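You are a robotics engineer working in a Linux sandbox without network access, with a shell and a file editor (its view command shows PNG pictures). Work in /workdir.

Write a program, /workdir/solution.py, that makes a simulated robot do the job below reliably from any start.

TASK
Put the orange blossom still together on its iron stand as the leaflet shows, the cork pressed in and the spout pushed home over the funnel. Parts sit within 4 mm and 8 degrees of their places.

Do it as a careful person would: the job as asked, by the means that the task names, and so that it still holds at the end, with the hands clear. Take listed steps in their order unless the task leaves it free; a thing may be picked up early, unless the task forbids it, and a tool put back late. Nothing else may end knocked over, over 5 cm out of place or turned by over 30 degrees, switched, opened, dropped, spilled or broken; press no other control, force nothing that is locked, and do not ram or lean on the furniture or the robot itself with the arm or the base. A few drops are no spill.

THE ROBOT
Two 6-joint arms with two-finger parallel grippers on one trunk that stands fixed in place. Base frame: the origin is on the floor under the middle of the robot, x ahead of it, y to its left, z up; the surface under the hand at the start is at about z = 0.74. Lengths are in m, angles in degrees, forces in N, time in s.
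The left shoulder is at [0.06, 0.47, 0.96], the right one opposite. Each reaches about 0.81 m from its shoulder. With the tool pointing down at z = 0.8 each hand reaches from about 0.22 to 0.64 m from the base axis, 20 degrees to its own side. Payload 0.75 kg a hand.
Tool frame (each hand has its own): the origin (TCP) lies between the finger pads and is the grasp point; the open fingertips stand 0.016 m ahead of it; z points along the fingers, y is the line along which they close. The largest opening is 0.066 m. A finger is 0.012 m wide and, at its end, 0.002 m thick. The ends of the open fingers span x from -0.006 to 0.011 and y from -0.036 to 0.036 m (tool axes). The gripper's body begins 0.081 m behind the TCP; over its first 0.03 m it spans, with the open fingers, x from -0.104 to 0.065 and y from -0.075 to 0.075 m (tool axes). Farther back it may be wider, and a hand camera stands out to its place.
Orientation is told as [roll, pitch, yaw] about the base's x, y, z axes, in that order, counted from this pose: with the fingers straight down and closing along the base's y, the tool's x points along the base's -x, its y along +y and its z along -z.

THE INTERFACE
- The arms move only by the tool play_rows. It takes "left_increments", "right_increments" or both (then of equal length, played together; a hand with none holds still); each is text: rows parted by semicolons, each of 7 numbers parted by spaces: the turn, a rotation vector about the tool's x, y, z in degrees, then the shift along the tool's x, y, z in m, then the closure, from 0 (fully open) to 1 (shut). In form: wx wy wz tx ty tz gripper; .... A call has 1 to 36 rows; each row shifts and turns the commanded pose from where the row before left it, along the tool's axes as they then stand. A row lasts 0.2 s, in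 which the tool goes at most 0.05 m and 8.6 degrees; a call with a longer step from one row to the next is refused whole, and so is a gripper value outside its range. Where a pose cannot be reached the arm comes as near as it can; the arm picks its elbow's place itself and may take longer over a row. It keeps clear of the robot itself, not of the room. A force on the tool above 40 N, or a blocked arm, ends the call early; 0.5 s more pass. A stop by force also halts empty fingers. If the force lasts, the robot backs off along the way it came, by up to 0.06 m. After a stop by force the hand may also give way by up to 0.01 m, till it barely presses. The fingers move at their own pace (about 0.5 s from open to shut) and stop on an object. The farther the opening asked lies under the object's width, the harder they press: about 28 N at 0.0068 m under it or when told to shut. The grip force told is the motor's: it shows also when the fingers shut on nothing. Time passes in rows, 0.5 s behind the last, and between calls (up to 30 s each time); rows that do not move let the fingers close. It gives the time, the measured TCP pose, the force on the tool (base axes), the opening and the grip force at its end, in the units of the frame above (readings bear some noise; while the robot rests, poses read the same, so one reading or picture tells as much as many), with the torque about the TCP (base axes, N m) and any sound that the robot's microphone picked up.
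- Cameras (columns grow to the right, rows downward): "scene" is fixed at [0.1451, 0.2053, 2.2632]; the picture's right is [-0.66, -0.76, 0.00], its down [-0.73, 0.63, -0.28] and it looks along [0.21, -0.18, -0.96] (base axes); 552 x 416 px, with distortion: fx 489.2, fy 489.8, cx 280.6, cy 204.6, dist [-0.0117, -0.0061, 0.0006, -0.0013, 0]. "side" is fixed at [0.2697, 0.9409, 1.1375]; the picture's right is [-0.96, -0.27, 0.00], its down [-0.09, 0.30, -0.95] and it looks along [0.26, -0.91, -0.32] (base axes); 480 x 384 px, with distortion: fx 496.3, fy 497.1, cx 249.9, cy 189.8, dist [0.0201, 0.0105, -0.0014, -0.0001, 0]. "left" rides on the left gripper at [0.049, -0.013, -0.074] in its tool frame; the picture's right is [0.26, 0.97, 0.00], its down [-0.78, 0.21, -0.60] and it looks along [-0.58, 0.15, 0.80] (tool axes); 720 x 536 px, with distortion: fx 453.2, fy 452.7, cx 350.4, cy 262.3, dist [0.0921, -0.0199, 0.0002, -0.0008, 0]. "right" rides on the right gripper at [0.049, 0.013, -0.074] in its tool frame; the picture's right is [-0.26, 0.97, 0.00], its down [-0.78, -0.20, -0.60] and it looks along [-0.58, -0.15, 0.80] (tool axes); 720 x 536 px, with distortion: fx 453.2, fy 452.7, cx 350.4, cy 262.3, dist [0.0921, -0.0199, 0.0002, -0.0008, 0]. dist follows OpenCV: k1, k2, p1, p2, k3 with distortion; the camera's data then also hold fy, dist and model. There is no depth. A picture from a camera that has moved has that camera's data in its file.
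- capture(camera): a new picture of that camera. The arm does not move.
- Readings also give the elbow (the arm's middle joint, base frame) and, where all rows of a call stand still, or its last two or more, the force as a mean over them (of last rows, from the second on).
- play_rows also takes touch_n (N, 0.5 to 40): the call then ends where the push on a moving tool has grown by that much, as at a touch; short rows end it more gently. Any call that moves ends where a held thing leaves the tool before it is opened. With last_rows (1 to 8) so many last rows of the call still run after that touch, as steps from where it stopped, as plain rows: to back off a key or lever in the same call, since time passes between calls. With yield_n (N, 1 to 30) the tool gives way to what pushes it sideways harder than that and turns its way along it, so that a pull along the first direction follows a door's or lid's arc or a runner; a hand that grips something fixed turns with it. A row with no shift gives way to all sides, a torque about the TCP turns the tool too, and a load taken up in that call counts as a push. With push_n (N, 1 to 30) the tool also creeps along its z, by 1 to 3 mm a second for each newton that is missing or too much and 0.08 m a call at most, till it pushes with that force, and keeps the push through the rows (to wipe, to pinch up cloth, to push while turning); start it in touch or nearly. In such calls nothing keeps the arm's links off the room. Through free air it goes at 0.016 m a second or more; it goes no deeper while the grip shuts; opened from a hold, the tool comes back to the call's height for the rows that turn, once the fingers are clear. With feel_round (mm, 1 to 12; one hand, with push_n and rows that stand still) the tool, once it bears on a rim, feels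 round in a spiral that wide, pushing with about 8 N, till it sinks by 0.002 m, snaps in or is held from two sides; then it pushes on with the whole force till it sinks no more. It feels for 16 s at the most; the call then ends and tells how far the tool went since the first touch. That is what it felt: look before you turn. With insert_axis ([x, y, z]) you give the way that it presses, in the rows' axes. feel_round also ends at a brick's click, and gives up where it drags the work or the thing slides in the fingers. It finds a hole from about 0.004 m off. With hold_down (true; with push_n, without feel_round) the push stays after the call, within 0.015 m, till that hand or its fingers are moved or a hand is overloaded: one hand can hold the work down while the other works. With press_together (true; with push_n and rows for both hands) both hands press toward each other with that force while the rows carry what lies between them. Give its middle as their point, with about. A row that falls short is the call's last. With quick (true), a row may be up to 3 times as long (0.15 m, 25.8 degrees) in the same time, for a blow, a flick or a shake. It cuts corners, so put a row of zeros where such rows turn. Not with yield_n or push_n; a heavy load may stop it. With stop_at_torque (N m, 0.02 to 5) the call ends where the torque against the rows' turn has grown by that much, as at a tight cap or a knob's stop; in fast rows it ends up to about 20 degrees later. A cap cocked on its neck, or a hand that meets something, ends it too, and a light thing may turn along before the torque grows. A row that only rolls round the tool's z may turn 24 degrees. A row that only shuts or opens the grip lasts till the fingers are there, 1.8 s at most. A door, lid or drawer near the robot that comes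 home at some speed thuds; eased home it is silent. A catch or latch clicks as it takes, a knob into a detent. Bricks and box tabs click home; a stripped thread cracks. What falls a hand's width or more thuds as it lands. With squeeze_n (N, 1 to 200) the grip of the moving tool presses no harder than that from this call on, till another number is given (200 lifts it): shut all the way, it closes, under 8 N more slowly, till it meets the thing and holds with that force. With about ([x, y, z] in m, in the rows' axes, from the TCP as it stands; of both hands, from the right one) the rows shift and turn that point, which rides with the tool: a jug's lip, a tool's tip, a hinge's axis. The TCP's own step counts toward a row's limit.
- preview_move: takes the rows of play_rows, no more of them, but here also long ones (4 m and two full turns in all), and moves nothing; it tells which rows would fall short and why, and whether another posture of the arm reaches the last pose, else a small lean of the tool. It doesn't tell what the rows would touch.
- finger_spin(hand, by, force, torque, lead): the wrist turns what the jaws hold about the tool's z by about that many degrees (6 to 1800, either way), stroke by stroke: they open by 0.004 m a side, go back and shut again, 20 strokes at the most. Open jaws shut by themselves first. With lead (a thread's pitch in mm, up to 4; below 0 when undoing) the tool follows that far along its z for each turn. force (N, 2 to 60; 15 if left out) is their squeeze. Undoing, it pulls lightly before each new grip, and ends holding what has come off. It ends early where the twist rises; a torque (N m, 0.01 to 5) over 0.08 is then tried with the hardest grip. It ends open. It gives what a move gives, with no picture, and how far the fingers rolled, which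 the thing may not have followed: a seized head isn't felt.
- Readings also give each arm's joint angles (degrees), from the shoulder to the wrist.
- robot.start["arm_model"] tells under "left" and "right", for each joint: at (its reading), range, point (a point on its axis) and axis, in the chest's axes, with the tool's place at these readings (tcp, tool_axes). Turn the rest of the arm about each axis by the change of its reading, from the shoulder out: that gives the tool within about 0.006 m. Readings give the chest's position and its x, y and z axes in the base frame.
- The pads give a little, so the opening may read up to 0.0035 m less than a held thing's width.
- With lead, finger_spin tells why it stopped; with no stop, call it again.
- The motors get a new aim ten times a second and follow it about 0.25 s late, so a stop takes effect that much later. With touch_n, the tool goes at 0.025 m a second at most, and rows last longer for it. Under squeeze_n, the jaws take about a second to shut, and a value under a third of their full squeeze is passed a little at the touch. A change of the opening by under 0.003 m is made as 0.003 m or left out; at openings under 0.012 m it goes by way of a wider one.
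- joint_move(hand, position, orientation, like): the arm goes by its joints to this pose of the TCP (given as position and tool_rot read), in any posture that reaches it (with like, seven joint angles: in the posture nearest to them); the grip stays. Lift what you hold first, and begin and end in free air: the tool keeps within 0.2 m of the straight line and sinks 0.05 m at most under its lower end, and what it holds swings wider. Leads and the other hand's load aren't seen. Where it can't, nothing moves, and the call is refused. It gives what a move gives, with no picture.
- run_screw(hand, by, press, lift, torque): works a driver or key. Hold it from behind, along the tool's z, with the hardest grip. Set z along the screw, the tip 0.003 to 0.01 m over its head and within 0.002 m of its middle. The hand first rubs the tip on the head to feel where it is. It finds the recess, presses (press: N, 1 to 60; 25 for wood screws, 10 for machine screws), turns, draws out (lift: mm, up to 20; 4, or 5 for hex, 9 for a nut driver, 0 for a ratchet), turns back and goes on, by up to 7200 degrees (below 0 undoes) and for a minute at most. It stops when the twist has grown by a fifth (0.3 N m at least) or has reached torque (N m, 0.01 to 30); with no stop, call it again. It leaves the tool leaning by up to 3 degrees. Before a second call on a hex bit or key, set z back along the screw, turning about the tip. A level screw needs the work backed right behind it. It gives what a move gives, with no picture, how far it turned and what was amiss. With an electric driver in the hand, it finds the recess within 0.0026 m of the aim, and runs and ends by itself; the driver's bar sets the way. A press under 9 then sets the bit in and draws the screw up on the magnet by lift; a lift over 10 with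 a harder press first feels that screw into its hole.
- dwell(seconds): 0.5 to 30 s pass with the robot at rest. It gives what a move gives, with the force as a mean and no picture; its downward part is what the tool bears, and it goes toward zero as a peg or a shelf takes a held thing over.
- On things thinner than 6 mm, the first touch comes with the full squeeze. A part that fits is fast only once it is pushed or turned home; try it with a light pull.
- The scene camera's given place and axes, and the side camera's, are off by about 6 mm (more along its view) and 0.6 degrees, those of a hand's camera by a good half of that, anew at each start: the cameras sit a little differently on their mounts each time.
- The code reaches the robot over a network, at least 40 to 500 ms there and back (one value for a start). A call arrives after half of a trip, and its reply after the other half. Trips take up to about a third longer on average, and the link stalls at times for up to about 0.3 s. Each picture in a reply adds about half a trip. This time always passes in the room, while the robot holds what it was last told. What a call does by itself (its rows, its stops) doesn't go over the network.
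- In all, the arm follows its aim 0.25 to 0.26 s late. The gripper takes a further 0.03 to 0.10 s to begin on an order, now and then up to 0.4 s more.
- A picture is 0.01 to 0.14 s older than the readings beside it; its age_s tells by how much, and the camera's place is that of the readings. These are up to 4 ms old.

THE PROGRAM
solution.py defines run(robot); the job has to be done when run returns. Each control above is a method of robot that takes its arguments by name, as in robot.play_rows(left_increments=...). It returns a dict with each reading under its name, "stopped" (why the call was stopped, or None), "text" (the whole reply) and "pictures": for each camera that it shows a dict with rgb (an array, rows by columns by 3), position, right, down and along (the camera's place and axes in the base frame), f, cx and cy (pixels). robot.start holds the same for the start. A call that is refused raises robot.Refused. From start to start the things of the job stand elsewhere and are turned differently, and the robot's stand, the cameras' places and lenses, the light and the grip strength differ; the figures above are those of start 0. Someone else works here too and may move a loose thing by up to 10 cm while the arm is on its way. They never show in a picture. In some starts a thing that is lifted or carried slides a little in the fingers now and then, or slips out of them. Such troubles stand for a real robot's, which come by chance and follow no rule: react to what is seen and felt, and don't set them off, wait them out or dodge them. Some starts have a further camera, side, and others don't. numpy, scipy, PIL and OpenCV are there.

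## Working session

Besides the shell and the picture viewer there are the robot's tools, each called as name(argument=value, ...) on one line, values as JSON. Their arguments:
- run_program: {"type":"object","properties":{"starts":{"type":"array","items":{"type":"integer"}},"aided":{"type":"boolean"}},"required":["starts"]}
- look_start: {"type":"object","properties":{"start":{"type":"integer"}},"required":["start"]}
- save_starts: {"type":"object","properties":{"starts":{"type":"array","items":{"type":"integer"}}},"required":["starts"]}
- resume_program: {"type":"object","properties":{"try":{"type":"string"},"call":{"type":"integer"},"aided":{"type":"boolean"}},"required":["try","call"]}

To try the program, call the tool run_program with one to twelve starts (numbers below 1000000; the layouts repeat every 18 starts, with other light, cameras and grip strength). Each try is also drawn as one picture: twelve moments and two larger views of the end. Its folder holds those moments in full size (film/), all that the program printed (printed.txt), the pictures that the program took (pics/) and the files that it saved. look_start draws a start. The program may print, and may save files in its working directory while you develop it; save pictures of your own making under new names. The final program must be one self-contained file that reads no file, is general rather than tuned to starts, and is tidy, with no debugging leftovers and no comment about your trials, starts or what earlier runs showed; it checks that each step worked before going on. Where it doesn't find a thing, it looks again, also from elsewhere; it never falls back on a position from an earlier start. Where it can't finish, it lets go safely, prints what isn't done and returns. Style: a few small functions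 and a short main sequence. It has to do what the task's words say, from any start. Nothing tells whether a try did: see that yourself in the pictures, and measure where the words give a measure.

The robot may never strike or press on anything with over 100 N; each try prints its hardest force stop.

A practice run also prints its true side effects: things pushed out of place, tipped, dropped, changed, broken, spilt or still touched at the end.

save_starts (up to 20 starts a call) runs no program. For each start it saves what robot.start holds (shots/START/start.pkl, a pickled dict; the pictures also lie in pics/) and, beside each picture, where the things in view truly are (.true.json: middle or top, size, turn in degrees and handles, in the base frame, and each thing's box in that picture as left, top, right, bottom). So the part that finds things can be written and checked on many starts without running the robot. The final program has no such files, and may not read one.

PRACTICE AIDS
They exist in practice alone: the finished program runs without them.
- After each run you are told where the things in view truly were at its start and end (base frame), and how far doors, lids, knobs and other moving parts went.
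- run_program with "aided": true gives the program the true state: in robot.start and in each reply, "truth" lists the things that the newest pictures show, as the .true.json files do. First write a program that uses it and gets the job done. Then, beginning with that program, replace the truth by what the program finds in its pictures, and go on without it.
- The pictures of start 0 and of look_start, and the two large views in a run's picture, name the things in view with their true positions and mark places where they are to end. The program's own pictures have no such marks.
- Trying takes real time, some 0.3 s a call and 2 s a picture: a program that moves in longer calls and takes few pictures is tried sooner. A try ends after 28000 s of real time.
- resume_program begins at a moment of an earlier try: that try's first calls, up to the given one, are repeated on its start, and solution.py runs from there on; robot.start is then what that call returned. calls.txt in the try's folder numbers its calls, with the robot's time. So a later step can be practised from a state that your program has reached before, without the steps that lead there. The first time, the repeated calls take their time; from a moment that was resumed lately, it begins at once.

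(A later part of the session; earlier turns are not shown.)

```bash
cd /workdir && cat src/c1_parts.py src/d_things.py
```

```text
# ---------------------------------------------------------------- the things on the table (mm)

# Grips are tool poses in a part's frame, on a place of the given width. Rests are the ways in which it
# can lie on the table, the usual one first. Its seat is its pose on its support, reached from the entry.
Kind = namedtuple("Kind", "shape rests grips width support seat entry", defaults=[None] * 5)
PAD = mm(3, 0, 8)
SEATS = (-60, 90)
CUP = (-86.2, 0, 80)


def grips(radius, heights, tilts, back=0, inward=0, rise=0):
    """Grips all round a part's axis that close along its radius, and rise by so many mm for each degree of tilt."""
    around, height, tilt, way, spin = grid(range(0, 360, 10), heights, tilts, (90, -90) if radius else (90,), (0, 180))
    ahead = np.sign(radius * way) * (tilt / 26) ** 3   # a leaning finger overlaps a wall behind its tip
    pinch = turn(2, around) @ mm(radius, ahead, height + rise * tilt) @ turn(1, inward)
    return pinch @ pointing(way, tilt, spin) @ mm(0, 0, -back) @ inv(PAD)


def sleeve_grips():
    side, roll, tilt, spin = grid((90, -90), (-30, -15, 0, 15, 30), range(-30, 61, 10), (0, 180))
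    return mm(24, 0, 0) @ turn(0, side + roll) @ pointing(180, tilt, spin) @ mm(0, 0, -4) @ inv(PAD)


def knob(low, high, top, stuff):
    return lathe([(7, low), (7, high)], stuff), lathe([(0, high), (10.7, high), (10.7, top - 1.5), (9.2, top), (0, top)], BRASS)


def seat_ring(x, outer, inner):
    profile = [(outer + .5, 4.4), (outer, 4.4), (outer, 16.8), (inner, 16.8), (inner - 2.2, 11.8), (inner - 2.2, 4.4), (inner - 2.7, 4.4)]
    return lathe(profile, IRON, (x, 0, 0))


def block(half, height):
    square = half * np.array([(-1, -1), (1, -1), (1, 1), (-1, 1)])
    return Shape(prism(square, 0, height, WOOD), lathe([(8, height), (8, height + .1), (7.9, height + .1), (7.9, height)], WOOD))


UPRIGHT = pose()
STEEP = (20, 30, 40, 50, 60)
KINDS = {
    "stand": Kind(
        Shape(prism(rounded([(-100.5, -33.9), (100.5, -17.5), (100.5, 17.5), (-100.5, 33.9)], 29.5), 0, 4.4, IRON),
              seat_ring(SEATS[0], 56.1, 53.1), seat_ring(SEATS[1], 33.5, 31)),
        [UPRIGHT], np.vstack([mm(x, 0, 0) @ grips(r, [16.5], STEEP) for x, r in zip(SEATS, (54, 32))]), 5),
    "boiler": Kind(
        Shape(lathe([(0, 0), (47.9, 0), (47.9, 14), (58.4, 25), (68.4, 39.5), (70.5, 54.8), (65.3, 71.5), (56.3, 83.6),
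                     (56.1, 100), (52.9, 100), (52.9, 90)], COPPER)),
        [UPRIGHT], grips(54.5, [91], STEEP, rise=0.1), 3.2, "stand", mm(SEATS[0], 0, 4.9), mm(0, 0, 12)),
    "pan": Kind(
        Shape(lathe([(48.3, 0), (50, 0), (50, 12), (59, 12), (64.7, 22), (64.7, 64.4), (72.7, 65), (72.7, 73), (72, 73), (70.2, 69),
                     (61, 69), (61, 16), (48.2, 16), (48.2, 0), (48.3, 0)], COPPER), band(64.7, 45.9, 2.5)),
        [UPRIGHT], grips(66.85, [67], (0, 10, 20, 30), -16, 15), 12.4, "boiler", mm(0, 0, 88), mm(0, 0, 12)),
    "sieve": Kind(
        Shape(lathe([(0, 0), (55.4, 0), (55.4, 3.4), (0, 3.4)], TIN), *knob(3.4, 16.7, 31, BRASS)),
        [UPRIGHT], grips(0, [26], (0, 10, 20, 25, 30, 35)), 21.4, "pan", mm(0, 0, 16), mm(0, 0, 57)),
    "ring": Kind(
        Shape(lathe([(61, 0), (68, 0), (68, 10), (60.2, 10), (60.2, 0), (61, 0)], CORK)),
        [UPRIGHT], grips(64.1, [14.5], STEEP), 7.8, "pan", mm(0, 0, 69), mm(0, 0, 4)),
    "cooler": Kind(
        Shape(lathe([(0, 0), (57.1, 0), (58.3, 5.6), (58.3, 16.9), (68.9, 16.9), (68.9, 21.5), (66.1, 24.1), (66.1, 105),
                     (62.9, 105), (62.9, 30)], COPPER), band(66.1, 50.1, 2),
              lathe([(8.8, 64), (8.8, 70), (4.7, 70), (4.7, 104), (3.7, 106), (0, 106)], BRASS, (0, 0, 31.9), (1, 0, 0)),
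              *pipe([(-65, 0, 47), (-80.2, 0, 47), (-84.4, 0, 48.8), (-86.2, 0, 53), (-86.2, 0, 61)], 5.9, BRASS),
              lathe([(5.9, -20), (10.4, -15), (10.4, 0), (7.3, 0), (7.3, -15), (0, -15)], BRASS, CUP)),
        [UPRIGHT], grips(64.5, [86], STEEP, rise=0.2), 3.2, "pan", mm(0, 0, 62.1), mm(0, 0, 17)),
    "cork": Kind(
        Shape(lathe([(0, 0), (5.8, 0), (7, 3.5), (7, 11.4), (11, 11.4), (11, 27), (0, 27)], CORK)),
        [mm(0, 0, 27) @ turn(0, 180), mm(0, 0, 11) @ turn(1, 90) @ mm(0, 0, -16)],
        grips(0, [15, 19], (30, 45, 60, 75, 90, 105, 120, 128, 135, 143, 150), 3), 22, "cooler", mm(*CUP) @ mm(0, 0, -10.2), mm(0, 0, 10.2)),
    "lid": Kind(
        Shape(lathe([(0, 0), (58.8, 0), (58.8, 7.1), (68, 7.1), (68, 8.8), (46, 17.4), (20, 22), (0, 24)], COPPER),
              *knob(23, 35.6, 50, COPPER)),
        [UPRIGHT], grips(0, [45], (10, *STEEP)), 21.2, "cooler", mm(0, 0, 98), mm(0, 0, 7)),
    "bottle": Kind(
        Shape(lathe([(0, 0), (26.8, 0), (26.8, 59.8), (21.8, 73.7), (11.4, 83.6), (11.4, 104), (7.8, 104), (7.8, 83.6)], GLASS)),
        [UPRIGHT, mm(0, 0, 26.8) @ turn(1, 90) @ mm(0, 0, -50)], grips(0, [94], range(10, 81, 10)), 22.8,
        "stand", mm(SEATS[1], 0, 4.9), mm(0, 0, 12)),
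    "funnel": Kind(
        Shape(lathe([(0, 0), (5.6, 0), (7, 4.1), (7, 12.7), (25.5, 35.7), (25.5, 46), (24.2, 46), (24.2, 37), (4.8, 19.7)], TIN),
              lathe([(4.8, 19), (4.8, 19.7), (0, 19.7)], GLASS)),   # the throat shows what lies under it
        [UPRIGHT, mm(0, 0, 18.8) @ turn(1, 62) @ mm(0, 0, -28)], grips(0, [41], range(10, 81, 10)), 51,
        "bottle", mm(0, 0, 86), mm(0, 0, 18)),
    "spout": Kind(
        Shape(lathe([(0, 30), (6.5, 30), (6.5, 0), (8.5, 0), (8.5, 36.6), (5, 43)], BRASS, axis=(1, 0, 0)),
              *pipe([(43, 0, 0), (65.4, 0, 0), (70.8, 0, -1.1), (75.5, 0, -4.2), (78.6, 0, -8.8), (79.7, 0, -14.3)], 5, COPPER),
              lathe([(5, 14.3), (5, 27), (0, 27)], COPPER, (79.7, 0, 0), (0, 0, -1))),
        [mm(0, 0, 8.2) @ turn(0, side) @ mm(-43, 0, 5) for side in (90, -90)], sleeve_grips(), 17,
        "cooler", mm(70, 0, 31.9), mm(36, 0, 0)),
    "cork block": Kind(block(22, 18), [UPRIGHT]),
    "funnel block": Kind(block(25, 22), [UPRIGHT]),
}
ORDER = ("boiler", "pan", "sieve", "ring", "cooler", "cork", "lid", "bottle", "funnel", "spout")
LEFT_OF_STILL = ORDER[-3:]
BLOCKS = ("cork block", "funnel block")
OBLONG = ("stand", "spout", *BLOCKS)
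WEIGHTS = {"cooler": 4.5, "boiler": 2.5, "pan": 2.2}   # N; the others are light


# ---------------------------------------------------------------- poses that are known only so well

def spread(shift, degrees):
    """Standard deviations of a pose: mm along and degrees about three axes."""
    return np.r_[np.broadcast_to(shift, 3) / 1000, np.radians(np.broadcast_to(degrees, 3))]


class Doubt:
    """The joint covariance of all things' poses, six states for each: a Kalman filter's memory."""

    def __init__(self):
        self.P, self.things = np.zeros((0, 0)), []

    def add(self, thing):
        self.things.append(thing)
        self.P = np.pad(self.P, (0, 6))
        return slice(len(self.P) - 6, len(self.P))

    def correct(self, step):
        for thing in self.things:
            if step[thing.slot].any():
                thing.correct(step[thing.slot])

    def save(self):
        return self.P.copy(), [(thing.parent, thing.local) for thing in self.things]

    def restore(self, saved):
        self.P = saved[0].copy()
        for thing, (parent, local) in zip(self.things, saved[1]):
            thing.parent, thing.local = parent, local


class Thing:
    """A pose that rides on its parent's, or lies in the room, perhaps with a shape."""

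    round = False   # whether it looks the same however it is turned about its z axis

    def __init__(self, doubt, parent=None, local=UPRIGHT, unsure=0, shape=None):
        self.doubt, self.shape, self.slot = doubt, shape, doubt.add(self)
        self.put(parent, local, unsure)

    def put(self, parent, local, unsure):
        self.parent, self.local = parent, local
        self.loosen(unsure, kept=0)

    def loosen(self, unsure, kept=1):
        P = self.doubt.P
        P[self.slot] *= kept
        P[:, self.slot] *= kept
        P[self.slot, self.slot] += np.diag(np.broadcast_to(unsure, 6) ** 2)

    def correct(self, step):
        self.local = nudged(self.local, step)

    @property
    def at(self):
        return self.parent.at @ self.local if self.parent else self.local

    def own_slopes(self):
        return np.kron(np.eye(2), self.parent.at[:3, :3]) if self.parent else np.eye(6)

    def slopes(self):
        """How each state of the filter nudges this pose."""
        J = np.zeros((6, len(self.doubt.P)))
        if self.parent:
            J = self.parent.slopes()
            J[:3] += np.cross(J[3:].T, self.at[:3, 3] - self.parent.at[:3, 3]).T
        J[:, self.slot] = self.own_slopes()
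        return J

    def cast(self, eye, rays):
        at = self.at
        return self.shape.cast(apply(inv(at), eye), rays @ at[:3, :3])


class Joints(Thing):
    """An arm's joints; what is unsure is how far their true angles lie off the readings."""

    def __init__(self, doubt, side):
        self.side, self.read, self.known = side, np.zeros(6), (None, None)
        super().__init__(doubt, Thing(doubt, unsure=spread(3.5, 0.1)), np.zeros(6), np.radians([1, 1, 1, 2.2, 2.2, 2.2]))

    def correct(self, step):
        self.local = self.local + np.degrees(step)

    @property
    def angles(self):
        return self.read + self.local

    def geometry(self):
        angles = self.angles
        if not np.array_equal(angles, self.known[0]):
            self.known = angles, (links(self.side, angles)[6], joint_slopes(self.side, angles))
        return self.known[1]

    @property
    def at(self):
        return self.parent.at @ self.geometry()[0]

    def own_slopes(self):
        return self.geometry()[1]


class Part(Thing):
    """A thing on the table. It is lost while its place is not known, and may lie askew once it has fallen."""

    def __init__(self, doubt, name):
        self.name, self.kind, self.lost, self.fallen = name, KINDS[name], True, False
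        self.round = name not in (*OBLONG, "cooler")
        super().__init__(doubt, shape=self.kind.shape, local=pose((0, 0, -1)))

    def skin(self):
        return apply(self.at, self.shape.skin)

    def freedom(self):
        """How far it may shift unseen: anyhow if it is held or has fallen, else only sideways."""
        steady = not self.fallen and (self.parent is None or isinstance(self.parent, Part))
        return spread((3, 3, 0), (0, 0, 2)) if steady else spread(3, 2)

    def middle(self):
        return apply(self.at, self.shape.middle)


class Balls:
    """Rows of x, y, z and radius that can hide things from a camera."""

    def __init__(self, balls):
        self.balls = balls

    def cast(self, eye, rays):
        offset = self.balls[:, :3] - eye
        along = rays @ offset.T
        hit = (along > 0) & ((offset * offset).sum(1) - along * along < self.balls[:, 3] ** 2)
        return np.where(hit, along - self.balls[:, 3], np.inf).min(1), np.full(len(rays), UNKNOWN)
```

```bash
cd /workdir && cat src/f_arm.py src/a_head.py; cat dev/hook.py
```

```text
# ---------------------------------------------------------------- the arms

WIDEST = 0.066
PLAY = np.array([0.14, 1.1, 0.5, 0.13, 0.22, 0.18])   # degrees that friction holds each joint off its command
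WOBBLE = spread(1.5, 0.4)                             # what the joints' offsets leave unexplained
SLIP = spread((2.5, 0.7, 2.5), (3, 4, 3))             # how far a part may shift between the pads
DOWNWARD = np.diag([-1.0, 1, -1])                     # the tool's axes at zero roll, pitch and yaw


def read_pose(reply, name):
    R = Rotation.from_euler("xyz", reply[name + "_tool_rot"], degrees=True).as_matrix()
    return pose(reply[name + "_position"], R @ DOWNWARD)


class Arm:
    """An arm with its hand and camera. It is steered in true joint angles, with friction and sag made up for."""

    def __init__(self, doubt, name, side, reply):
        self.name, self.side, self.joints = name, side, Joints(doubt, side)
        self.tool = Thing(doubt, self.joints, unsure=WOBBLE)
        self.lens = Thing(doubt, self.tool, camera_mount(side), spread(3, 0.3))
        self.fingers = [Thing(doubt, self.tool, shape=Shape(finger(way))) for way in (1, -1)]
        self.pad = Thing(doubt, self.tool, PAD)
        self.aim, self.sag, self.free_sag, self.slack = read_pose(reply, name), np.zeros(6), np.zeros(6), np.zeros(6)
        self.opening, self.held = WIDEST, None
        self.joints.read = joints_for(side, self.aim)
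        self.read(reply)

    def read(self, reply):
        before = self.joints.at
        self.joints.read, self.gap = joints_for(self.side, read_pose(reply, self.name)), reply[self.name + "_finger_gap"]
        self.force = np.array(reply[self.name + "_contact_force"])
        step = change(before, self.joints.at)
        kept = np.exp(-norm(step[:3]) / 0.4 - norm(step[3:]) / 2)
        self.tool.local = nudged(UPRIGHT, kept * change(UPRIGHT, self.tool.local))
        self.tool.loosen(WOBBLE * np.sqrt(1 - kept ** 2), kept)
        for jaw, way in zip(self.fingers, (1, -1)):
            jaw.put(self.tool, pose((0, way * self.gap / 2, 0)), spread((0, 0.2, 0), 0))

    def hold(self, part, grip):
        self.pad.put(self.tool, PAD, SLIP)
        part.put(self.pad, inv(grip @ PAD), 0)
        self.held = part

    def holds(self):
        """Whether the fingers stand as far apart as the held part is wide."""
        return self.held is not None and max(0.0007, self.held.kind.width / 1000 - 0.007) < self.gap < WIDEST - 0.003

    @property
    def grip(self):
        """The tool's pose in the frame of the part that it holds."""
        return inv(self.pad.local @ self.held.local)

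    def solve(self, tools):
        """The joint angles that put the tool at these poses."""
        return joints_for(self.side, inv(self.joints.parent.at) @ tools @ inv(self.tool.local))

    def leeway(self, angles):
        """By how many degrees the joints keep within their limits."""
        return np.minimum(angles - LOWEST, HIGHEST - angles).min(-1)

    def reserve(self, angles, weight, place):
        """The shoulder's strength that is left with a weight at a place: 1 is enough, 0 is none."""
        lever = np.linalg.norm((place - shoulder(self.side))[..., :2], axis=-1)
        return (STRONGEST - strain(self.side, angles) - weight * lever) / 0.8

    def balls(self, angles, gap, load=None):
        """The balls that fill hand and forearm, then points of a load: their places, radii and the room wanted."""
        poses = self.joints.parent.at @ links(self.side, angles)
        hand = hand_balls(self.side, gap)
        if load is not None:
            hand = np.vstack([hand, np.c_[load, np.zeros(len(load)), np.full(len(load), 0.012)]])
        places = np.concatenate([apply(poses[..., 6, :, :] @ self.tool.local, hand[:, :3]),
                                 apply(poses[..., 2, :, :], FOREARM_BALLS[:, :3])], -2)
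        return places, *np.vstack([hand, FOREARM_BALLS])[:, 3:].T

    def bulk(self):
        """The arm as it stands, without its fingers: rows of x, y, z and radius."""
        places, radii, _ = self.balls(self.joints.angles, self.gap)
        return np.c_[places, radii][FINGER_BALLS:]

    def knuckles(self):
        """The fingers' roots, which hide part of the hand's own view."""
        y = self.gap / 2 + np.arange(0.018, 0.05, 0.007)
        return np.array([(*apply(self.tool.at, (0.017, y, -0.049)), 0.012) for y in (*y, *-y)])

    def lag(self):
        return joints_for(self.side, self.aim) - self.joints.read

    def learn(self, moved):
        """Takes the sag from how far the joints trail their command after a move."""
        lag = self.lag()
        self.sag = self.sag + np.minimum(abs(moved), 1) * (lag - self.sag - PLAY * self.slack)
        self.sag = np.clip(np.clip(self.sag, lag - PLAY, lag + PLAY), -5.5, 5.5)

    def commands(self, path):
        """The poses to command for a path of joint angles."""
        commands, self.slack = [], np.clip((self.lag() - self.sag) / PLAY, -1, 1)
        for before, angles in zip([self.joints.angles, *path], path):
            self.slack = np.clip(self.slack + (angles - before) / 0.15, -1, 1)
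            commands.append(angles - self.joints.local + self.sag + PLAY * self.slack)
        return links(self.side, np.array(commands))[:, 6]

    def rows(self, commands):
        rows = []
        for command in commands:
            step = change(UPRIGHT, inv(self.aim) @ command)
            self.aim = command
            rows.append(" ".join(f"{v:.6f}" for v in (*np.degrees(step[3:]), *step[:3], 1 - self.opening / WIDEST)))
        return rows

    def distance(self, tool):
        step = change(self.tool.at, tool)
        return max(norm(step[:3]), 0.15 * norm(step[3:]))

    def line(self, tool, count):
        """Joint angles along the straight way to a pose."""
        path = self.solve(between(self.tool.at, tool, np.arange(1, count + 1) / count))
        if self.leeway(path).min() < min(-3, self.leeway(self.joints.angles) - 1):
            raise Trouble(f"a pose is out of the {self.name} arm's reach")
        return path


def in_short_steps(starts, paths):
    """Paths of poses of equal length, with more poses put in wherever a step of one is too long for a row."""
    longer = [[] for _ in paths]
    for poses in zip(*paths):
        steps = [change(a, b) for a, b in zip(starts, poses)]
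        count = int(max(max(norm(s[:3]) / 0.045, np.degrees(norm(s[3:])) / 8) for s in steps)) + 1
        for path, a, b in zip(longer, starts, poses):
            path.extend(between(a, b, np.arange(1, count + 1) / count))
        starts = poses
    return longer
"""Puts the orange blossom still together on its iron stand, in the leaflet's order."""
import itertools
from collections import namedtuple

import cv2
import numpy as np
from scipy.spatial import ConvexHull, cKDTree
from scipy.spatial.distance import cdist
from scipy.spatial.transform import Rotation

TABLE = 0.74
UP = np.array([0.0, 0.0, 1.0])


class Trouble(Exception):
    """A step did not go as it should."""


class Failure(Exception):
    """A step went wrong too often to try it again."""


# ---------------------------------------------------------------- poses (4 x 4 matrices; m, degrees)

def unit(v):
    v = np.asarray(v, float)
    return v / (np.linalg.norm(v, axis=-1, keepdims=True) + 1e-12)


def norm(v):
    return float(np.linalg.norm(v))


def wrap(degrees):
    return (degrees + 180) % 360 - 180


def pose(p=(0, 0, 0), R=np.eye(3)):
    """A pose, or an array of them."""
    T = np.zeros(np.broadcast_shapes(np.shape(p)[:-1], R.shape[:-2]) + (4, 4))
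    T[..., :3, :3], T[..., :3, 3], T[..., 3, 3] = R, p, 1
    return T


def turn(axis, degrees):
    """The pose that turns about the x, y or z axis (0, 1, 2)."""
    c, s = np.cos(np.radians(degrees)), np.sin(np.radians(degrees))
    i, j = (axis + 1) % 3, (axis + 2) % 3
    T = pose(np.zeros(np.shape(degrees) + (3,)))
    T[..., i, i], T[..., i, j], T[..., j, i], T[..., j, j] = c, -s, s, c
    return T


def inv(T):
    return np.linalg.inv(T)


def apply(T, points):
    points = np.asarray(points, float)
    return points @ np.swapaxes(T[..., :3, :3], -1, -2) + (T[..., None, :3, 3] if T.ndim > 2 else T[:3, 3])


def shifted(T, by):
    return pose(T[..., :3, 3] + by, T[..., :3, :3])


def nudged(T, step):
    """T shifted by step[:3] and turned about its own origin by the rotation vector step[3:]."""
    return pose(T[:3, 3] + step[:3], cv2.Rodrigues(np.asarray(step[3:], float))[0] @ T[:3, :3])


def change(A, B):
    """The step that nudges pose A into pose B."""
    return np.r_[B[:3, 3] - A[:3, 3], Rotation.from_matrix(B[:3, :3] @ A[:3, :3].T).as_rotvec()]


def heading(v):
    return float(np.degrees(np.arctan2(v[1], v[0])))


def level(degrees):
    return turn(2, degrees)[:3, 0]


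def angle(a, b):
    return float(np.degrees(np.arccos(np.clip(unit(a) @ unit(b), -1, 1))))


def between(A, B, shares):
    """Poses on the straight way from A to B."""
    steps = np.outer(shares, change(A, B))
    return pose(A[:3, 3] + steps[:, :3], Rotation.from_rotvec(steps[:, 3:]).as_matrix() @ A[:3, :3])


def pointing(azimuth, tilt, spin=0):
    """A tool that leans from straight down towards the azimuth, its camera on the lower side unless spun."""
    return turn(2, azimuth) @ turn(1, 180 - np.asarray(tilt, float)) @ turn(2, spin)


def grid(*values):
    """All combinations of the values, as one array for each."""
    return [g.ravel() for g in np.meshgrid(*values, indexing="ij")]


def distinct(*columns):
    """The numbers of the rows that don't repeat an earlier one."""
    return np.sort(np.unique(np.c_[*columns], axis=0, return_index=True)[1])


def mm(x, y, z):
    return pose(np.stack(np.broadcast_arrays(x, y, z), -1) / 1000)


def frame(z, x=(1, 0, 0), p=(0, 0, 0)):
    """A pose with the given z axis, its x axis as near to x as can be."""
    z = unit(z)
    y = np.cross(z, x)
    y = unit(y if norm(y) > 1e-6 else np.cross(z, (0, 1, 0)))
    return pose(p, np.c_[np.cross(y, z), y, z])

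import pickle,time,base64,zlib,traceback
np.set_printoptions(precision=1,suppress=True,linewidth=200,sign=' ')
_print=print
class Dev:
    limit=1200; step=0; skip=0; depth=0; troubles=[]; calls=0; pics=0; t0=time.time(); truth={}; clock=0; f=open('log.txt','w'); tape=[]; force={}; errs={}
def log(*a):
    _print('%3d %4.0f'%(Dev.calls,Dev.clock),*a,file=Dev.f,flush=True)
class Rec:
    def __init__(s,r): s.r=r; s.start=r.start; s.Refused=r.Refused
    def __getattr__(s,n):
        def f(**k):
            d=getattr(s.r,n)(**k); Dev.calls+=1; Dev.clock=d.get('clock',Dev.clock)
            if 'truth' in d and n=='capture': Dev.truth={TRUE_NAMES[t['name']]:t for t in (d['truth']['things'] if isinstance(d['truth'],dict) else d['truth']) if t['name'] in TRUE_NAMES}
            for h in('left','right'):
                if h+'_contact_force' in d: Dev.force[h]=np.array(d[h+'_contact_force'])
            for key in d:
                if 'sound' in key or 'heard' in key: log('SOUND',key,d[key])
            if d.get('stopped'): log('STOP',d['stopped'])
            Dev.last=d; Dev.tape.append(('reply',Dev.calls,n,k,{a:v for a,v in d.items() if a not in('pictures','text','truth')}))
            if Dev.calls>Dev.limit: raise SystemError('call limit')
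            return d
        return f
def snapshot(b):
    T=b.doubt.things
    return dict(P=b.doubt.P.astype('f8'),things=[(T.index(t.parent) if t.parent else None,t.local) for t in T],lost={k:p.lost for k,p in b.parts.items()},
        arms=[dict(aim=a.aim,sag=a.sag,free_sag=a.free_sag,slack=a.slack,opening=a.opening,gap=a.gap,held=a.held and a.held.name,read=a.joints.read) for a in b.arms],
        top=getattr(b,'top',None),surveyed=b.surveyed,calls=Dev.calls,pics=Dev.pics,step=Dev.step,snapped=b.snapped,berth=b.berth,fallen={k:p.fallen for k,p in b.parts.items()})
def revive(b,s):
    while len(b.doubt.things)<len(s['things']): Thing(b.doubt)
    T=b.doubt.things; b.doubt.P=s['P'].copy()
    for t,(p,l) in zip(T,s['things']): t.parent,t.local=(None if p is None else T[p]),l
    for k,v in s['lost'].items(): b.parts[k].lost=v
    for a,d in zip(b.arms,s['arms']):
        d=dict(d); a.joints.read=d.pop('read'); h=d.pop('held'); a.held=h and b.parts[h]; a.__dict__.update(d)
    b.top=s['top']; b.surveyed=s['surveyed']; Dev.calls=s['calls']; Dev.pics=s['pics']; Dev.skip=s['step']; b.snapped=s['snapped']; b.berth=s['berth']
    for k,v in s['fallen'].items(): b.parts[k].fallen=v
def mark(b,name):
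    pickle.dump(snapshot(b),open('snap_%04d.pkl'%Dev.calls,'wb')); log('=====',name); name in('end','inspect') and pickle.dump(Dev.tape,open('tape.pkl','wb'))
def _hook(b,arm,view,scores,shown,lost):
    Dev.pics+=1; sc=b.scenery(arm)
    im=overlay(view,sc[:-1],sc); nm=lambda t:getattr(t,'name','f')
    txt=' '.join('%s %.2f'%(nm(t)[:5],s) for t,s in scores.items())+''.join(' +'+p.name for p in lost if not p.lost)
    label(im,'%d %s '%(Dev.calls,arm.name[0])+txt); cv2.imwrite('o%04d.jpg'%Dev.calls,im,[1,85])
    extra=''
    if any(p.lost for p in lost): extra+=' LOST '+','.join(p.name for p in lost if p.lost)
    Dev.errs.update({k:1000*(b.parts[k].middle()-apply(b.parts[k].at,b.parts[k].shape.middle)+apply(b.parts[k].at,np.array(CENTRES[k])/1000)-t['centre']) for k,t in Dev.truth.items() if not b.parts[k].lost})
    p=getattr(Dev,'part',None)
    if p is not None and p.name in Dev.truth and not p.lost:
        t=Dev.truth[p.name]; extra+=' | err %s tilt %.1f/%.1f'%(Dev.errs[p.name],angle(p.at[:3,2],UP),t['tilt'])
        if p.name in('cooler','spout','stand'): extra+=' yaw %.1f/%.1f'%(heading(p.at[:3,0]),t['yaw'])
        s=p.kind.support
        if s in Dev.errs and norm((p.middle()-b.parts[s].middle())[:2])<0.16:
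            extra+=' rel %s'%(Dev.errs[p.name]-Dev.errs[s])
    if p is not None and p.kind.support and not p.lost:
        o=p.middle()-apply(b.parts[p.kind.support].at@p.kind.seat,p.shape.middle)
        if norm(o)<0.1: extra+=' off %s'%(1000*o)
    for a in b.arms:
        if a.held is not None: c=change(PAD,a.pad.local); extra+=' pad %s'%np.r_[c[:3]*1000,np.degrees(c[3:])]
    log('look',arm.name[0],txt+extra)
    pic=Dev.last['pictures'][arm.name]; cam=pose(pic['position'],np.c_[pic['right'],pic['down'],pic['along']])
    Dev.tape.append(('look',Dev.calls,arm.name,view.lens.at,{k:p.at for k,p in b.parts.items() if not p.lost},[f.at for a in b.arms for f in a.fingers],sc[-1].balls,
        {k:v for k,v in pic.items() if k!='rgb'},cam,links(arm.side,arm.joints.read)[6],{nm(t):s for t,s in scores.items()},Dev.truth,[a.held and a.held.name for a in b.arms]))
    cv2.imwrite('r%04d.png'%Dev.calls,pic['rgb'][:,:,::-1])
Bench.hook=_hook
def _wrap(cls,name,after=None,before=None):
    f=getattr(cls,name) if cls else globals()[name]
    def g(*a,**k):
        if before: before(*a,**k)
        r=f(*a,**k)
        if after: after(r,*a,**k)
        return r
    if cls: setattr(cls,name,g)
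    else: globals()[name]=g
def _followed(r,b,paths,**k):
  for arm,path in paths.items():
    want=b.arms and arm.joints.parent.at@links(arm.side,path[-1])[6]@arm.tool.local; c=change(want,arm.tool.at)
    log('  go',arm.name[0],len(path),'at',np.round(arm.tool.at[:3,3]*1000).astype(int),'miss',c[:3]*1000,'%.1fd'%np.degrees(norm(c[3:])),'sag',arm.sag,'F',arm.force,'gap %.1f'%(arm.gap*1000))
_wrap(Bench,'follow',_followed)
def _played(r,b,paths,**k):
    for a,p in paths.items(): Dev.tape.append(('play',Dev.calls,a.name,joints_for(a.side,a.aim),a.joints.read.copy(),np.array(p)-a.joints.local,a.held and a.held.name,Dev.force[a.name],Dev.clock))
_wrap(Bench,'play',_played)
_wrap(Bench,'grip',lambda r,b,arm,*a,**k:log('grip',arm.name[0],'gap %.1f'%(arm.gap*1000),'force',Dev.last[arm.name+'_gripper_force']))
def _carry(b,part,leg):
    Dev.part=part
    if leg.arm is None: return log('LEG none')
    T=part.at@leg.grip; E=(leg.support.at if leg.support else UPRIGHT)@leg.local@leg.grip
    log('LEG',part.name,leg.arm.name,'ease %.2f'%leg.ease,'to',leg.support.name if leg.support else leg.local[:2,3]*1000,'tilt %.0f az %.0f -> tilt %.0f az %.0f'%(angle(T[:3,2],-UP),heading(T[:3,2]),angle(E[:3,2],-UP),heading(E[:3,2])))
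_wrap(None,'carry',None,_carry)
for _n in('take','set_down','let_go','inspect','free_hands','review'): _wrap(None,_n,None,lambda b,*a,_n=_n,**k:mark(b,_n))
for _n in('press_down','press_cork','look_over'): _wrap(None,_n,None,lambda b,*a,_n=_n,**k:mark(b,_n))
for _n in('run','lower','rise'): _wrap(Seating,_n,None,lambda s,*a,_n=_n,**k:mark(s.bench,'seat.'+_n))
_wrap(Seating,'look',lambda r,s,*a:log('offset %.1f %.1f turned %.1f'%tuple(np.array(s.offset())*(1000,1000,1))))
def _part(b,p,*a): Dev.part=p
_wrap(None,'inspect',None,_part)
def _sat(r,b,p,*a):
    if p.parent: log('SITS',p.name,r,'%.1f %.1f %.1f'%tuple(np.array(misfit(p,b.parts[p.kind.support].at@p.kind.seat))*(1000,1000,1)))
_wrap(None,'sits',_sat)
def _pull(b,arm,part,grip,track):
    Dev.part=part; log('LEG pull',part.name,arm.name,*['%s %.0f'%(1000*t[:2,3],heading(t[:3,0])) for t in track[[0,-1]]])
_wrap(None,'pull',None,_pull)
def print(*a):
    log(*a); Dev.troubles.append(str(a[0]))
_persist=persist
def persist(b,step,*details):
    if Dev.depth==0:
        Dev.step+=1
        if Dev.step<Dev.skip: return
        if Dev.step==Dev.skip and any(a.held for a in b.arms): free_hands(b)
    def guarded(b,*d):
        if d: Dev.part=d[0]
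        try: return step(b,*d)
        except (Trouble,Failure,SystemError): raise
        except Exception as e: log('BUG',traceback.format_exc()); raise Trouble('BUG %r'%e)
    log('STEP',step.__name__,*[d.name for d in details[:1]]); Dev.depth+=1
    try: _persist(b,guarded,*details)
    finally: Dev.depth-=1
_init=Bench.__init__
def _begin(b,robot):
    if 'SNAP' in globals(): robot.start=dict(robot.start,pictures={'scene':None}); globals()['free_top']=lambda p:None
    _init(b,robot); Dev.bench=b
    if 'SNAP' in globals(): revive(b,pickle.loads(zlib.decompress(base64.b64decode(SNAP[min(SNAP,key=lambda t:abs(t-robot.start['clock']))]))))
Bench.__init__=_begin
_run=run
def run(robot):
    try: _run(Rec(robot))
    except Exception: log(traceback.format_exc()); _print(traceback.format_exc()[-200:])
    mark(Dev.bench,'end'); _print(Dev.calls,'calls',len(Dev.troubles),'troubles',*[t[:120] for t in Dev.troubles if t.startswith('Giv')])
```

```bash
cd /workdir && cat src/e_view.py; cat dev/t90.py; cat dev/replay.py
```

```text
# ---------------------------------------------------------------- fitting shapes to pictures

FAIR, SURE = 0.4, 0.58   # the least agreement of edges on which a thing counts as seen again, or as found afresh
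CHANCE = np.random.default_rng(0)


def tones(rgb):
    """Redness, warmth and darkness of colours."""
    r, g, b = np.moveaxis(rgb, -1, 0)
    y = (r + g) / 2
    return np.stack([(r - g) / (r + g + 20), (y - b) / (y + b + 20), -np.log((r + g + b) / 3 + 12) / 2], -1)


def sample(image, pixels):
    pixels = np.float32(pixels)
    return cv2.remap(image, pixels[..., 0], pixels[..., 1], cv2.INTER_LINEAR, borderMode=cv2.BORDER_REPLICATE)


class View:
    """A picture without distortion, and the lens that took it."""

    def __init__(self, picture, lens):
        self.lens, self.blurred = lens, {}
        K = np.array([[picture["f"], 0, picture["cx"]], [0, picture.get("fy", picture["f"]), picture["cy"]], [0, 0, 1]])
        distortion, self.size = np.array(picture.get("dist", np.zeros(5)), float), picture["rgb"].shape[1::-1]
        self.K = cv2.getOptimalNewCameraMatrix(K, distortion, self.size, 0)[0]
        maps = cv2.initUndistortRectifyMap(K, distortion, None, self.K, self.size, cv2.CV_32FC1)
        rgb = cv2.remap(np.float32(picture["rgb"]), *maps, cv2.INTER_CUBIC, borderMode=cv2.BORDER_REPLICATE)
        self.rgb = np.maximum(cv2.GaussianBlur(rgb, (0, 0), 0.6), 0)

    @property
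    def eye(self):
        return self.lens.at[:3, 3]

    def tones(self, blur):
        if blur not in self.blurred:
            self.blurred[blur] = cv2.GaussianBlur(tones(self.rgb), (0, 0), blur)
        return self.blurred[blur]

    def project(self, points):
        p = apply(inv(self.lens.at), points) @ self.K.T
        return p[..., :2] / np.maximum(p[..., 2:], 1e-3)

    def rays(self, pixels):
        return unit(np.c_[pixels, np.ones(len(pixels))] @ np.linalg.inv(self.K).T) @ self.lens.at[:3, :3].T

    def inside(self, pixels, margin=8):
        return ((pixels > margin) & (pixels + 1 + margin < self.size)).all(-1)

    def cast(self, things, pixels):
        """Distance and material of the nearest of the things at each pixel."""
        eye, rays = self.eye, self.rays(pixels)
        far, stuff = np.array([thing.cast(eye, rays) for thing in things]).swapaxes(0, 1)
        return far.min(0), np.where(np.isfinite(far.min(0)), stuff[far.argmin(0), np.arange(len(pixels))], BACKGROUND).astype(int)


class Edges:
    """Points on the edges of a thing that a view should show, with the step of tones due at each."""

    def __init__(self, view, thing, others=(), apart=4):
        self.view, self.thing = view, thing
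        eye = apply(inv(thing.at), view.eye)
        self.local = thing.shape.edges(eye, max(1, round(1000 * apart * norm(thing.shape.middle - eye) / view.K[0, 0])))
        whole = len(self.local)
        self.local = self.local[view.inside(view.project(self.points()))]
        proud = self.points() + 0.0003 * self.turned(6)
        everything = [thing, *(other for other in others if other is not thing)]
        self.local = self.local[view.cast(everything, view.project(proud))[0] > np.linalg.norm(proud - view.eye, axis=1) - 0.0005]
        pixels, normals = self.pixels()
        before, after = view.cast(everything, np.vstack([pixels - normals, pixels + normals]))[1].reshape(2, -1)
        usable = (np.maximum(before, after) != BACKGROUND) & (np.maximum(before, after) != UNKNOWN)
        self.local, self.due = self.local[usable], (LOOKS[after] - LOOKS[before])[usable]
        self.weights = np.minimum(np.linalg.norm(self.due, axis=1) + 0.15, 0.6)
        self.length, self.share = apart * len(self.local), len(self.local) / max(whole, 1)

    def turned(self, column):
        return self.local[:, column:column + 3] @ self.thing.at[:3, :3].T

    def points(self):
        return apply(self.thing.at, self.local[:, :3])

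    def pixels(self):
        """Where the points fall in the picture, and the edges' normals there."""
        points = self.points()
        pixels = self.view.project(points)
        along = unit(self.view.project(points + 1e-4 * self.turned(3)) - pixels)
        return pixels, np.c_[along[:, 1], -along[:, 0]]

    def merit(self, step):
        """How well steps of tones (points x trials x 3) match those that are due, from 0 to 1."""
        size = np.linalg.norm(self.due, axis=1)[:, None]
        matched = np.clip(np.einsum("nkc,nc->nk", step, unit(self.due)) / (0.6 * size + 1e-6), 0, 1)
        contrast, known = (step * step).sum(2), np.minimum(size / 0.18, 1)
        return known * matched + (1 - known) * 0.8 * contrast / (contrast + 0.05 ** 2)

    def search(self, reach):
        """For each point, the steps of colour within reach pixels across its edge: where, and how fitting."""
        pixels, normals = self.pixels()
        steps = np.arange(-reach - 2, reach + 3)
        lines = pixels[:, None] + steps[:, None] * normals[:, None]
        along = np.c_[-normals[:, 1], normals[:, 0]][:, None]
        rgb = sum(sample(self.view.rgb, lines + d * along) for d in (-1.5, 0, 1.5)) / 3
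        slope = np.linalg.norm(rgb[:, 2:] - rgb[:, :-2], axis=2)
        a, b, c = slope[:, :-2], slope[:, 1:-1], slope[:, 2:]
        offset = steps[2:-2] + np.clip((a - c) / (2 * (a - 2 * b + c) - 1e-6), -.5, .5)
        tone = tones(rgb)
        merit = self.merit(tone[:, 4:] - tone[:, :-4]) * (b >= a) * (b > c) * b / (b + 3)
        return pixels[:, None] + offset[..., None] * normals[:, None], merit

    def pulls(self, places, merit, width):
        """Each point's distance (pixels) to the steps found near it, and the trust in that."""
        pixels, normals = self.pixels()
        gaps = np.einsum("nkc,nc->nk", places - pixels[:, None], normals)
        weights = merit ** 2 * np.exp(-0.5 * (gaps / width) ** 2)
        total = weights.sum(1)
        return (weights * gaps).sum(1) / (total + 1e-9), total / (total + 0.1)

    def shifts(self, reach, count):
        """The best few shifts (pixels) that lay the points on fitting steps of colour, and their scores."""
        pixels, normals = self.pixels()
        blur = max(1, round(reach / 16))
        line = np.arange(-reach, reach + 1e-6, 1.5 * blur)
        trials = np.c_[*grid(line, line)]
        before, after = (sample(self.view.tones(blur), pixels[:, None] + trials + d * blur * normals[:, None]) for d in (-1.5, 1.5))
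        score = np.float32(self.weights @ self.merit(after - before) / self.weights.sum())
        peaks = np.flatnonzero(score >= cv2.dilate(score.reshape(len(line), -1), np.ones((5, 5), np.uint8)).ravel())
        return [(score[i], trials[i]) for i in peaks[np.argsort(-score[peaks])[:count]]]

    def slopes(self):
        """How each state of the filter moves each point across its edge, in pixels."""
        lens, points = self.view.lens, self.points()
        x, y, z = apply(inv(lens.at), points).T
        n = self.pixels()[1] * np.diag(self.view.K)[:2]
        push = (np.c_[n, -(n[:, 0] * x + n[:, 1] * y) / z] / z[:, None]) @ lens.at[:3, :3].T
        twist = np.cross(self.turned(0), push)
        if self.thing.round:
            twist -= np.outer(twist @ self.thing.at[:3, 2], self.thing.at[:3, 2])
        return (np.c_[push, twist] @ self.thing.slopes()
                - np.c_[push, np.cross(points - lens.at[:3, 3], push)] @ lens.slopes())

    def vagueness(self):
        """By how many pixels the points may lie off."""
        J = self.slopes()
        return float(np.sqrt(np.percentile(((J @ self.thing.doubt.P) * J).sum(1), 90)))

    def agreement(self):
        """The share of the edges that the picture bears out."""
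        return float(self.weights @ self.pulls(*self.search(3), 1.2)[1] / self.weights.sum()) if self.length else 0.0


def refine(view, thing, others, widest, shift=None, start=0):
    """Corrects all poses till the thing's edges lie on those in the picture; gives their agreement."""
    doubt = thing.doubt
    moved, P = np.zeros(len(doubt.P)) + start, doubt.P

    def pull(edges, gaps, weights):
        J = edges.slopes()
        A = (J.T * weights) @ J
        after = np.linalg.solve(np.eye(len(moved)) + doubt.P @ A, doubt.P)
        step = after @ (J.T @ (weights * gaps) + A @ moved) - moved
        doubt.correct(step)
        moved[:] += step
        return (after + after.T) / 2

    for width in [w for w in (11, 7, 4.5, 3, 1.8, 1.1) if w <= max(widest, 1.8)]:
        edges = Edges(view, thing, others, max(4, 1.5 * width))
        if shift is not None:
            pull(edges, edges.pixels()[1] @ shift, np.full(len(edges.local), 0.02))
            edges, shift = Edges(view, thing, others, max(4, 1.5 * width)), None
        if len(edges.local) < 4:
            return 0.0
        steps = edges.search(int(2 * width + 1))
        for _ in range(3):
            gaps, trust = edges.pulls(*steps, width)
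            P = pull(edges, gaps, trust / (width + 0.7) ** 2)
    surprise = moved @ np.linalg.solve(doubt.P + 1e-12 * np.eye(len(moved)), moved)
    doubt.P = P
    return edges.agreement() - 0.004 * max(0, surprise - 25)


def fits(view, thing, others, start=0):
    """Fits of a thing from where it stands and from the best shifts: the agreement of each, and the poses after it."""
    edges, doubt = Edges(view, thing, others, 7), thing.doubt
    if edges.length:
        vague, before = edges.vagueness(), doubt.save()
        shifts = edges.shifts(min(2.5 * vague, 70), 2) if vague > 4 else []
        for widest, shift in [(min(2.5 * vague, 11), None), *((7, shift) for _, shift in shifts)]:
            doubt.restore(before)
            yield refine(view, thing, others, widest, shift, start), doubt.save()


def far_fits(view, thing, others):
    """Fits of a thing that may have shifted unseen: from where it stands, and from chance poses if it is vague."""
    doubt = thing.doubt
    thing.loosen(thing.freedom())
    vague, before = Edges(view, thing, others, 7).vagueness(), doubt.save()
    starts = CHANCE.multivariate_normal(np.zeros(len(doubt.P)), doubt.P, 10, check_valid="ignore", method="eigh")
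    for start in [0 * starts[0], *starts[:len(starts) * (vague > 25)]]:
        doubt.restore(before)
        doubt.correct(start)
        yield from fits(view, thing, others, start)


def track(view, thing, others, least=FAIR):
    """Fits a thing that should be about where it is thought to be; gives the agreement of the best fit."""
    doubt = thing.doubt
    before = doubt.save()
    score, after = max(fits(view, thing, others), key=lambda fit: fit[0], default=(0, None))
    if score < SURE and after and isinstance(thing, Part):
        doubt.restore(before)
        better = (fit for fit in far_fits(view, thing, others) if fit[0] > max(score, FAIR) + SURE - FAIR)
        score, after = max(better, key=lambda fit: fit[0], default=(score, after))
    doubt.restore(after if score > least else before)
    return score
# replays seating episodes with estimator variants: t90.py <variant> <parts> <glob>
exec(open('/workdir/dev/base.py').read()); exec(open('/workdir/dev/replay.py').read())
cv2.setNumThreads(1)
np.set_printoptions(precision=1,suppress=True,linewidth=200,sign=' ')
def episodes(run):
    L=[l.split() for l in open('/workdir/runs/%s/log.txt'%run)]; part=None; out=[]; cur=None
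    for w in L:
        if len(w)<3: continue
        if w[2]=='LEG' and w[3] in KINDS: part=w[3]
        if w[2]=='=====' and w[3]=='seat.run': cur=[part,int(w[0]),None,None]
        elif cur and w[2]=='=====' and w[3]=='seat.lower' and cur[2] is None: cur[2]=int(w[0])
        elif cur and w[2]=='Trying': cur=None
        elif cur and cur[2] and w[2]=='offset': cur[3]=int(w[0]); out.append(cur); cur=None
    return out
ALONG,ACROSS,TURN=map(float,sys.argv[1].split(','))
_track=track
def track(view,thing,others,least=FAIR):
    g=view.lens
    if isinstance(thing,Part) and ALONG:
        s=apply(inv(g.parent.at),thing.middle()); P=g.doubt.P
        g.put(g.parent,UPRIGHT,0); P=g.doubt.P
        G=np.eye(6); G[:3,3:]=np.cross(np.eye(3),s).T*-1
        S=np.diag(spread(ACROSS,TURN)**2); S[:3,:3]+=np.outer(s,s)*(ALONG/100)**2
        P[g.slot,g.slot]=G@S@G.T
    r=_track(view,thing,others,least); g.put(g.parent,UPRIGHT,0); return r
_View=View
def episode(run,tape,name,first,lower,last):
    b=snapshot_bench(run,first); g=Thing(b.doubt); part=b.parts[name]; sup=b.parts[part.kind.support]
    holder=next(a for a in b.arms if a.held); n=0; res={}; Search.find=lambda *a:None
    def V(p,l): g.put(l,UPRIGHT,0); return _View(p,g)
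    globals()['View']=V; truth={}
    for t in tape:
        if t[0]=='look' and t[1]<=last: truth.update(t[11])
        if not first<t[1]<=last: continue
        if t[0]=='reply' and t[2]!='capture':
            for a in b.arms: a.read(t[4])
        elif t[0]=='look':
            arm=b.arms[t[2]=='right']
            if arm is not holder:
                if t[1]>lower: holder.tool.loosen(WOBBLE/2)
                holder.pad.loosen(SLIP/2 if n==0 or t[1]>lower else SLIP/4); n+=1
            pic=dict(t[7],rgb=cv2.imread('/workdir/runs/%s/r%04d.png'%(run,t[1]))[:,:,::-1])
            b.robot.capture=lambda camera,pic=pic:{'pictures':{camera:pic}}
            b.look(arm)
            e=lambda p:apply(p.at,np.array(CENTRES[p.name])/1000)-truth[p.name]['centre']
            yaw=wrap(heading(part.at[:3,0])-heading(b.parts['stand'].at[:3,0])-truth[name]['yaw']+truth['stand']['yaw']) if not part.round else 0
            res['pre' if t[1]<=lower else 'post']=np.r_[(e(part)-e(sup))*1000,yaw]
    return res
if __name__=='__main__':
    R={}
    for d in sorted(sum((glob.glob('/workdir/runs/'+g) for g in sys.argv[3:]),[])):
        run=d.split('/')[-1]; tape=pickle.load(open(d+'/tape.pkl','rb')); done=set()
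        for name,*ep in episodes(run):
            if name in sys.argv[2].split(',') and name not in done:
                done.add(name); r=episode(run,tape,name,*ep); R[run,name]=r
    pickle.dump(R,open('/tmp/t90_%s_%s.pkl'%(sys.argv[1],sys.argv[2]),'wb'))
    for name in sys.argv[2].split(','):
        for k in('pre','post'):
            a=np.array([r[k] for (_,n),r in R.items() if n==name]); print(sys.argv[1],name,k,len(a),'mean',a.mean(0),'rms',np.sqrt((a*a).mean(0)),'lat %.2f'%np.sqrt((a[:,:2]**2).sum(1).mean()),'max %.1f'%np.hypot(a[:,0],a[:,1]).max())
# replays recorded looks from a snapshot:  b,view,arm = replay(run,snap,call)
import re
def snapshot_bench(run,snap):
    n=int(run.split('start')[1]); 
    class R: start=pickle.load(open('/workdir/shots/0/start.pkl','rb'))
    b=Bench(R); s=pickle.load(open('/workdir/runs/%s/snap_%04d.pkl'%(run,snap),'rb'))
    while len(b.doubt.things)<len(s['things']): Thing(b.doubt)
    T=b.doubt.things; b.doubt.P=s['P'].copy()
    for t,(p,l) in zip(T,s['things']): t.parent,t.local=(None if p is None else T[p]),l
    for k,v in s['lost'].items(): b.parts[k].lost=v
    for a,d in zip(b.arms,s['arms']):
        d=dict(d); a.joints.read=d.pop('read'); h=d.pop('held'); a.held=h and b.parts[h]; a.__dict__.update(d)
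    b.top=s['top']; b.surveyed=s['surveyed']; return b
def replay(run,snap,upto,each=None):
    b=snapshot_bench(run,snap); tape=pickle.load(open('/workdir/runs/%s/tape.pkl'%run,'rb')); gaps={}
    for l in open('/workdir/runs/%s/log.txt'%run):
        m=re.match(r'\s*(\d+)\s+\d+\s+(go|grip) (\w).*gap (\S+)',l)
        if m: gaps[int(m[1]),m[3]]=float(m[4])/1000
    for t in tape:
        if not snap<t[1]<=upto: continue
        arm=b.arms[t[2]=='right']
        if t[0]=='play':
            T=links(arm.side,t[4])[6]; n=arm.name
            arm.read({n+'_position':T[:3,3],n+'_tool_rot':Rotation.from_matrix(T[:3,:3]@np.diag([-1.,1,-1])).as_euler('xyz',degrees=True),n+'_finger_gap':gaps.get((t[1],n[0]),arm.gap),n+'_contact_force':t[7]})
        else:
            pic=dict(t[7],rgb=cv2.imread('/workdir/runs/%s/r%04d.png'%(run,t[1]))[:,:,::-1])
            b.robot.capture=lambda camera,pic=pic:{'pictures':{camera:pic}}; b.truth=t[11]
            if t[1]==upto: return b,View(pic,arm.lens),arm
            if each: each(b,arm,t[1])
            else: b.look(arm)
```

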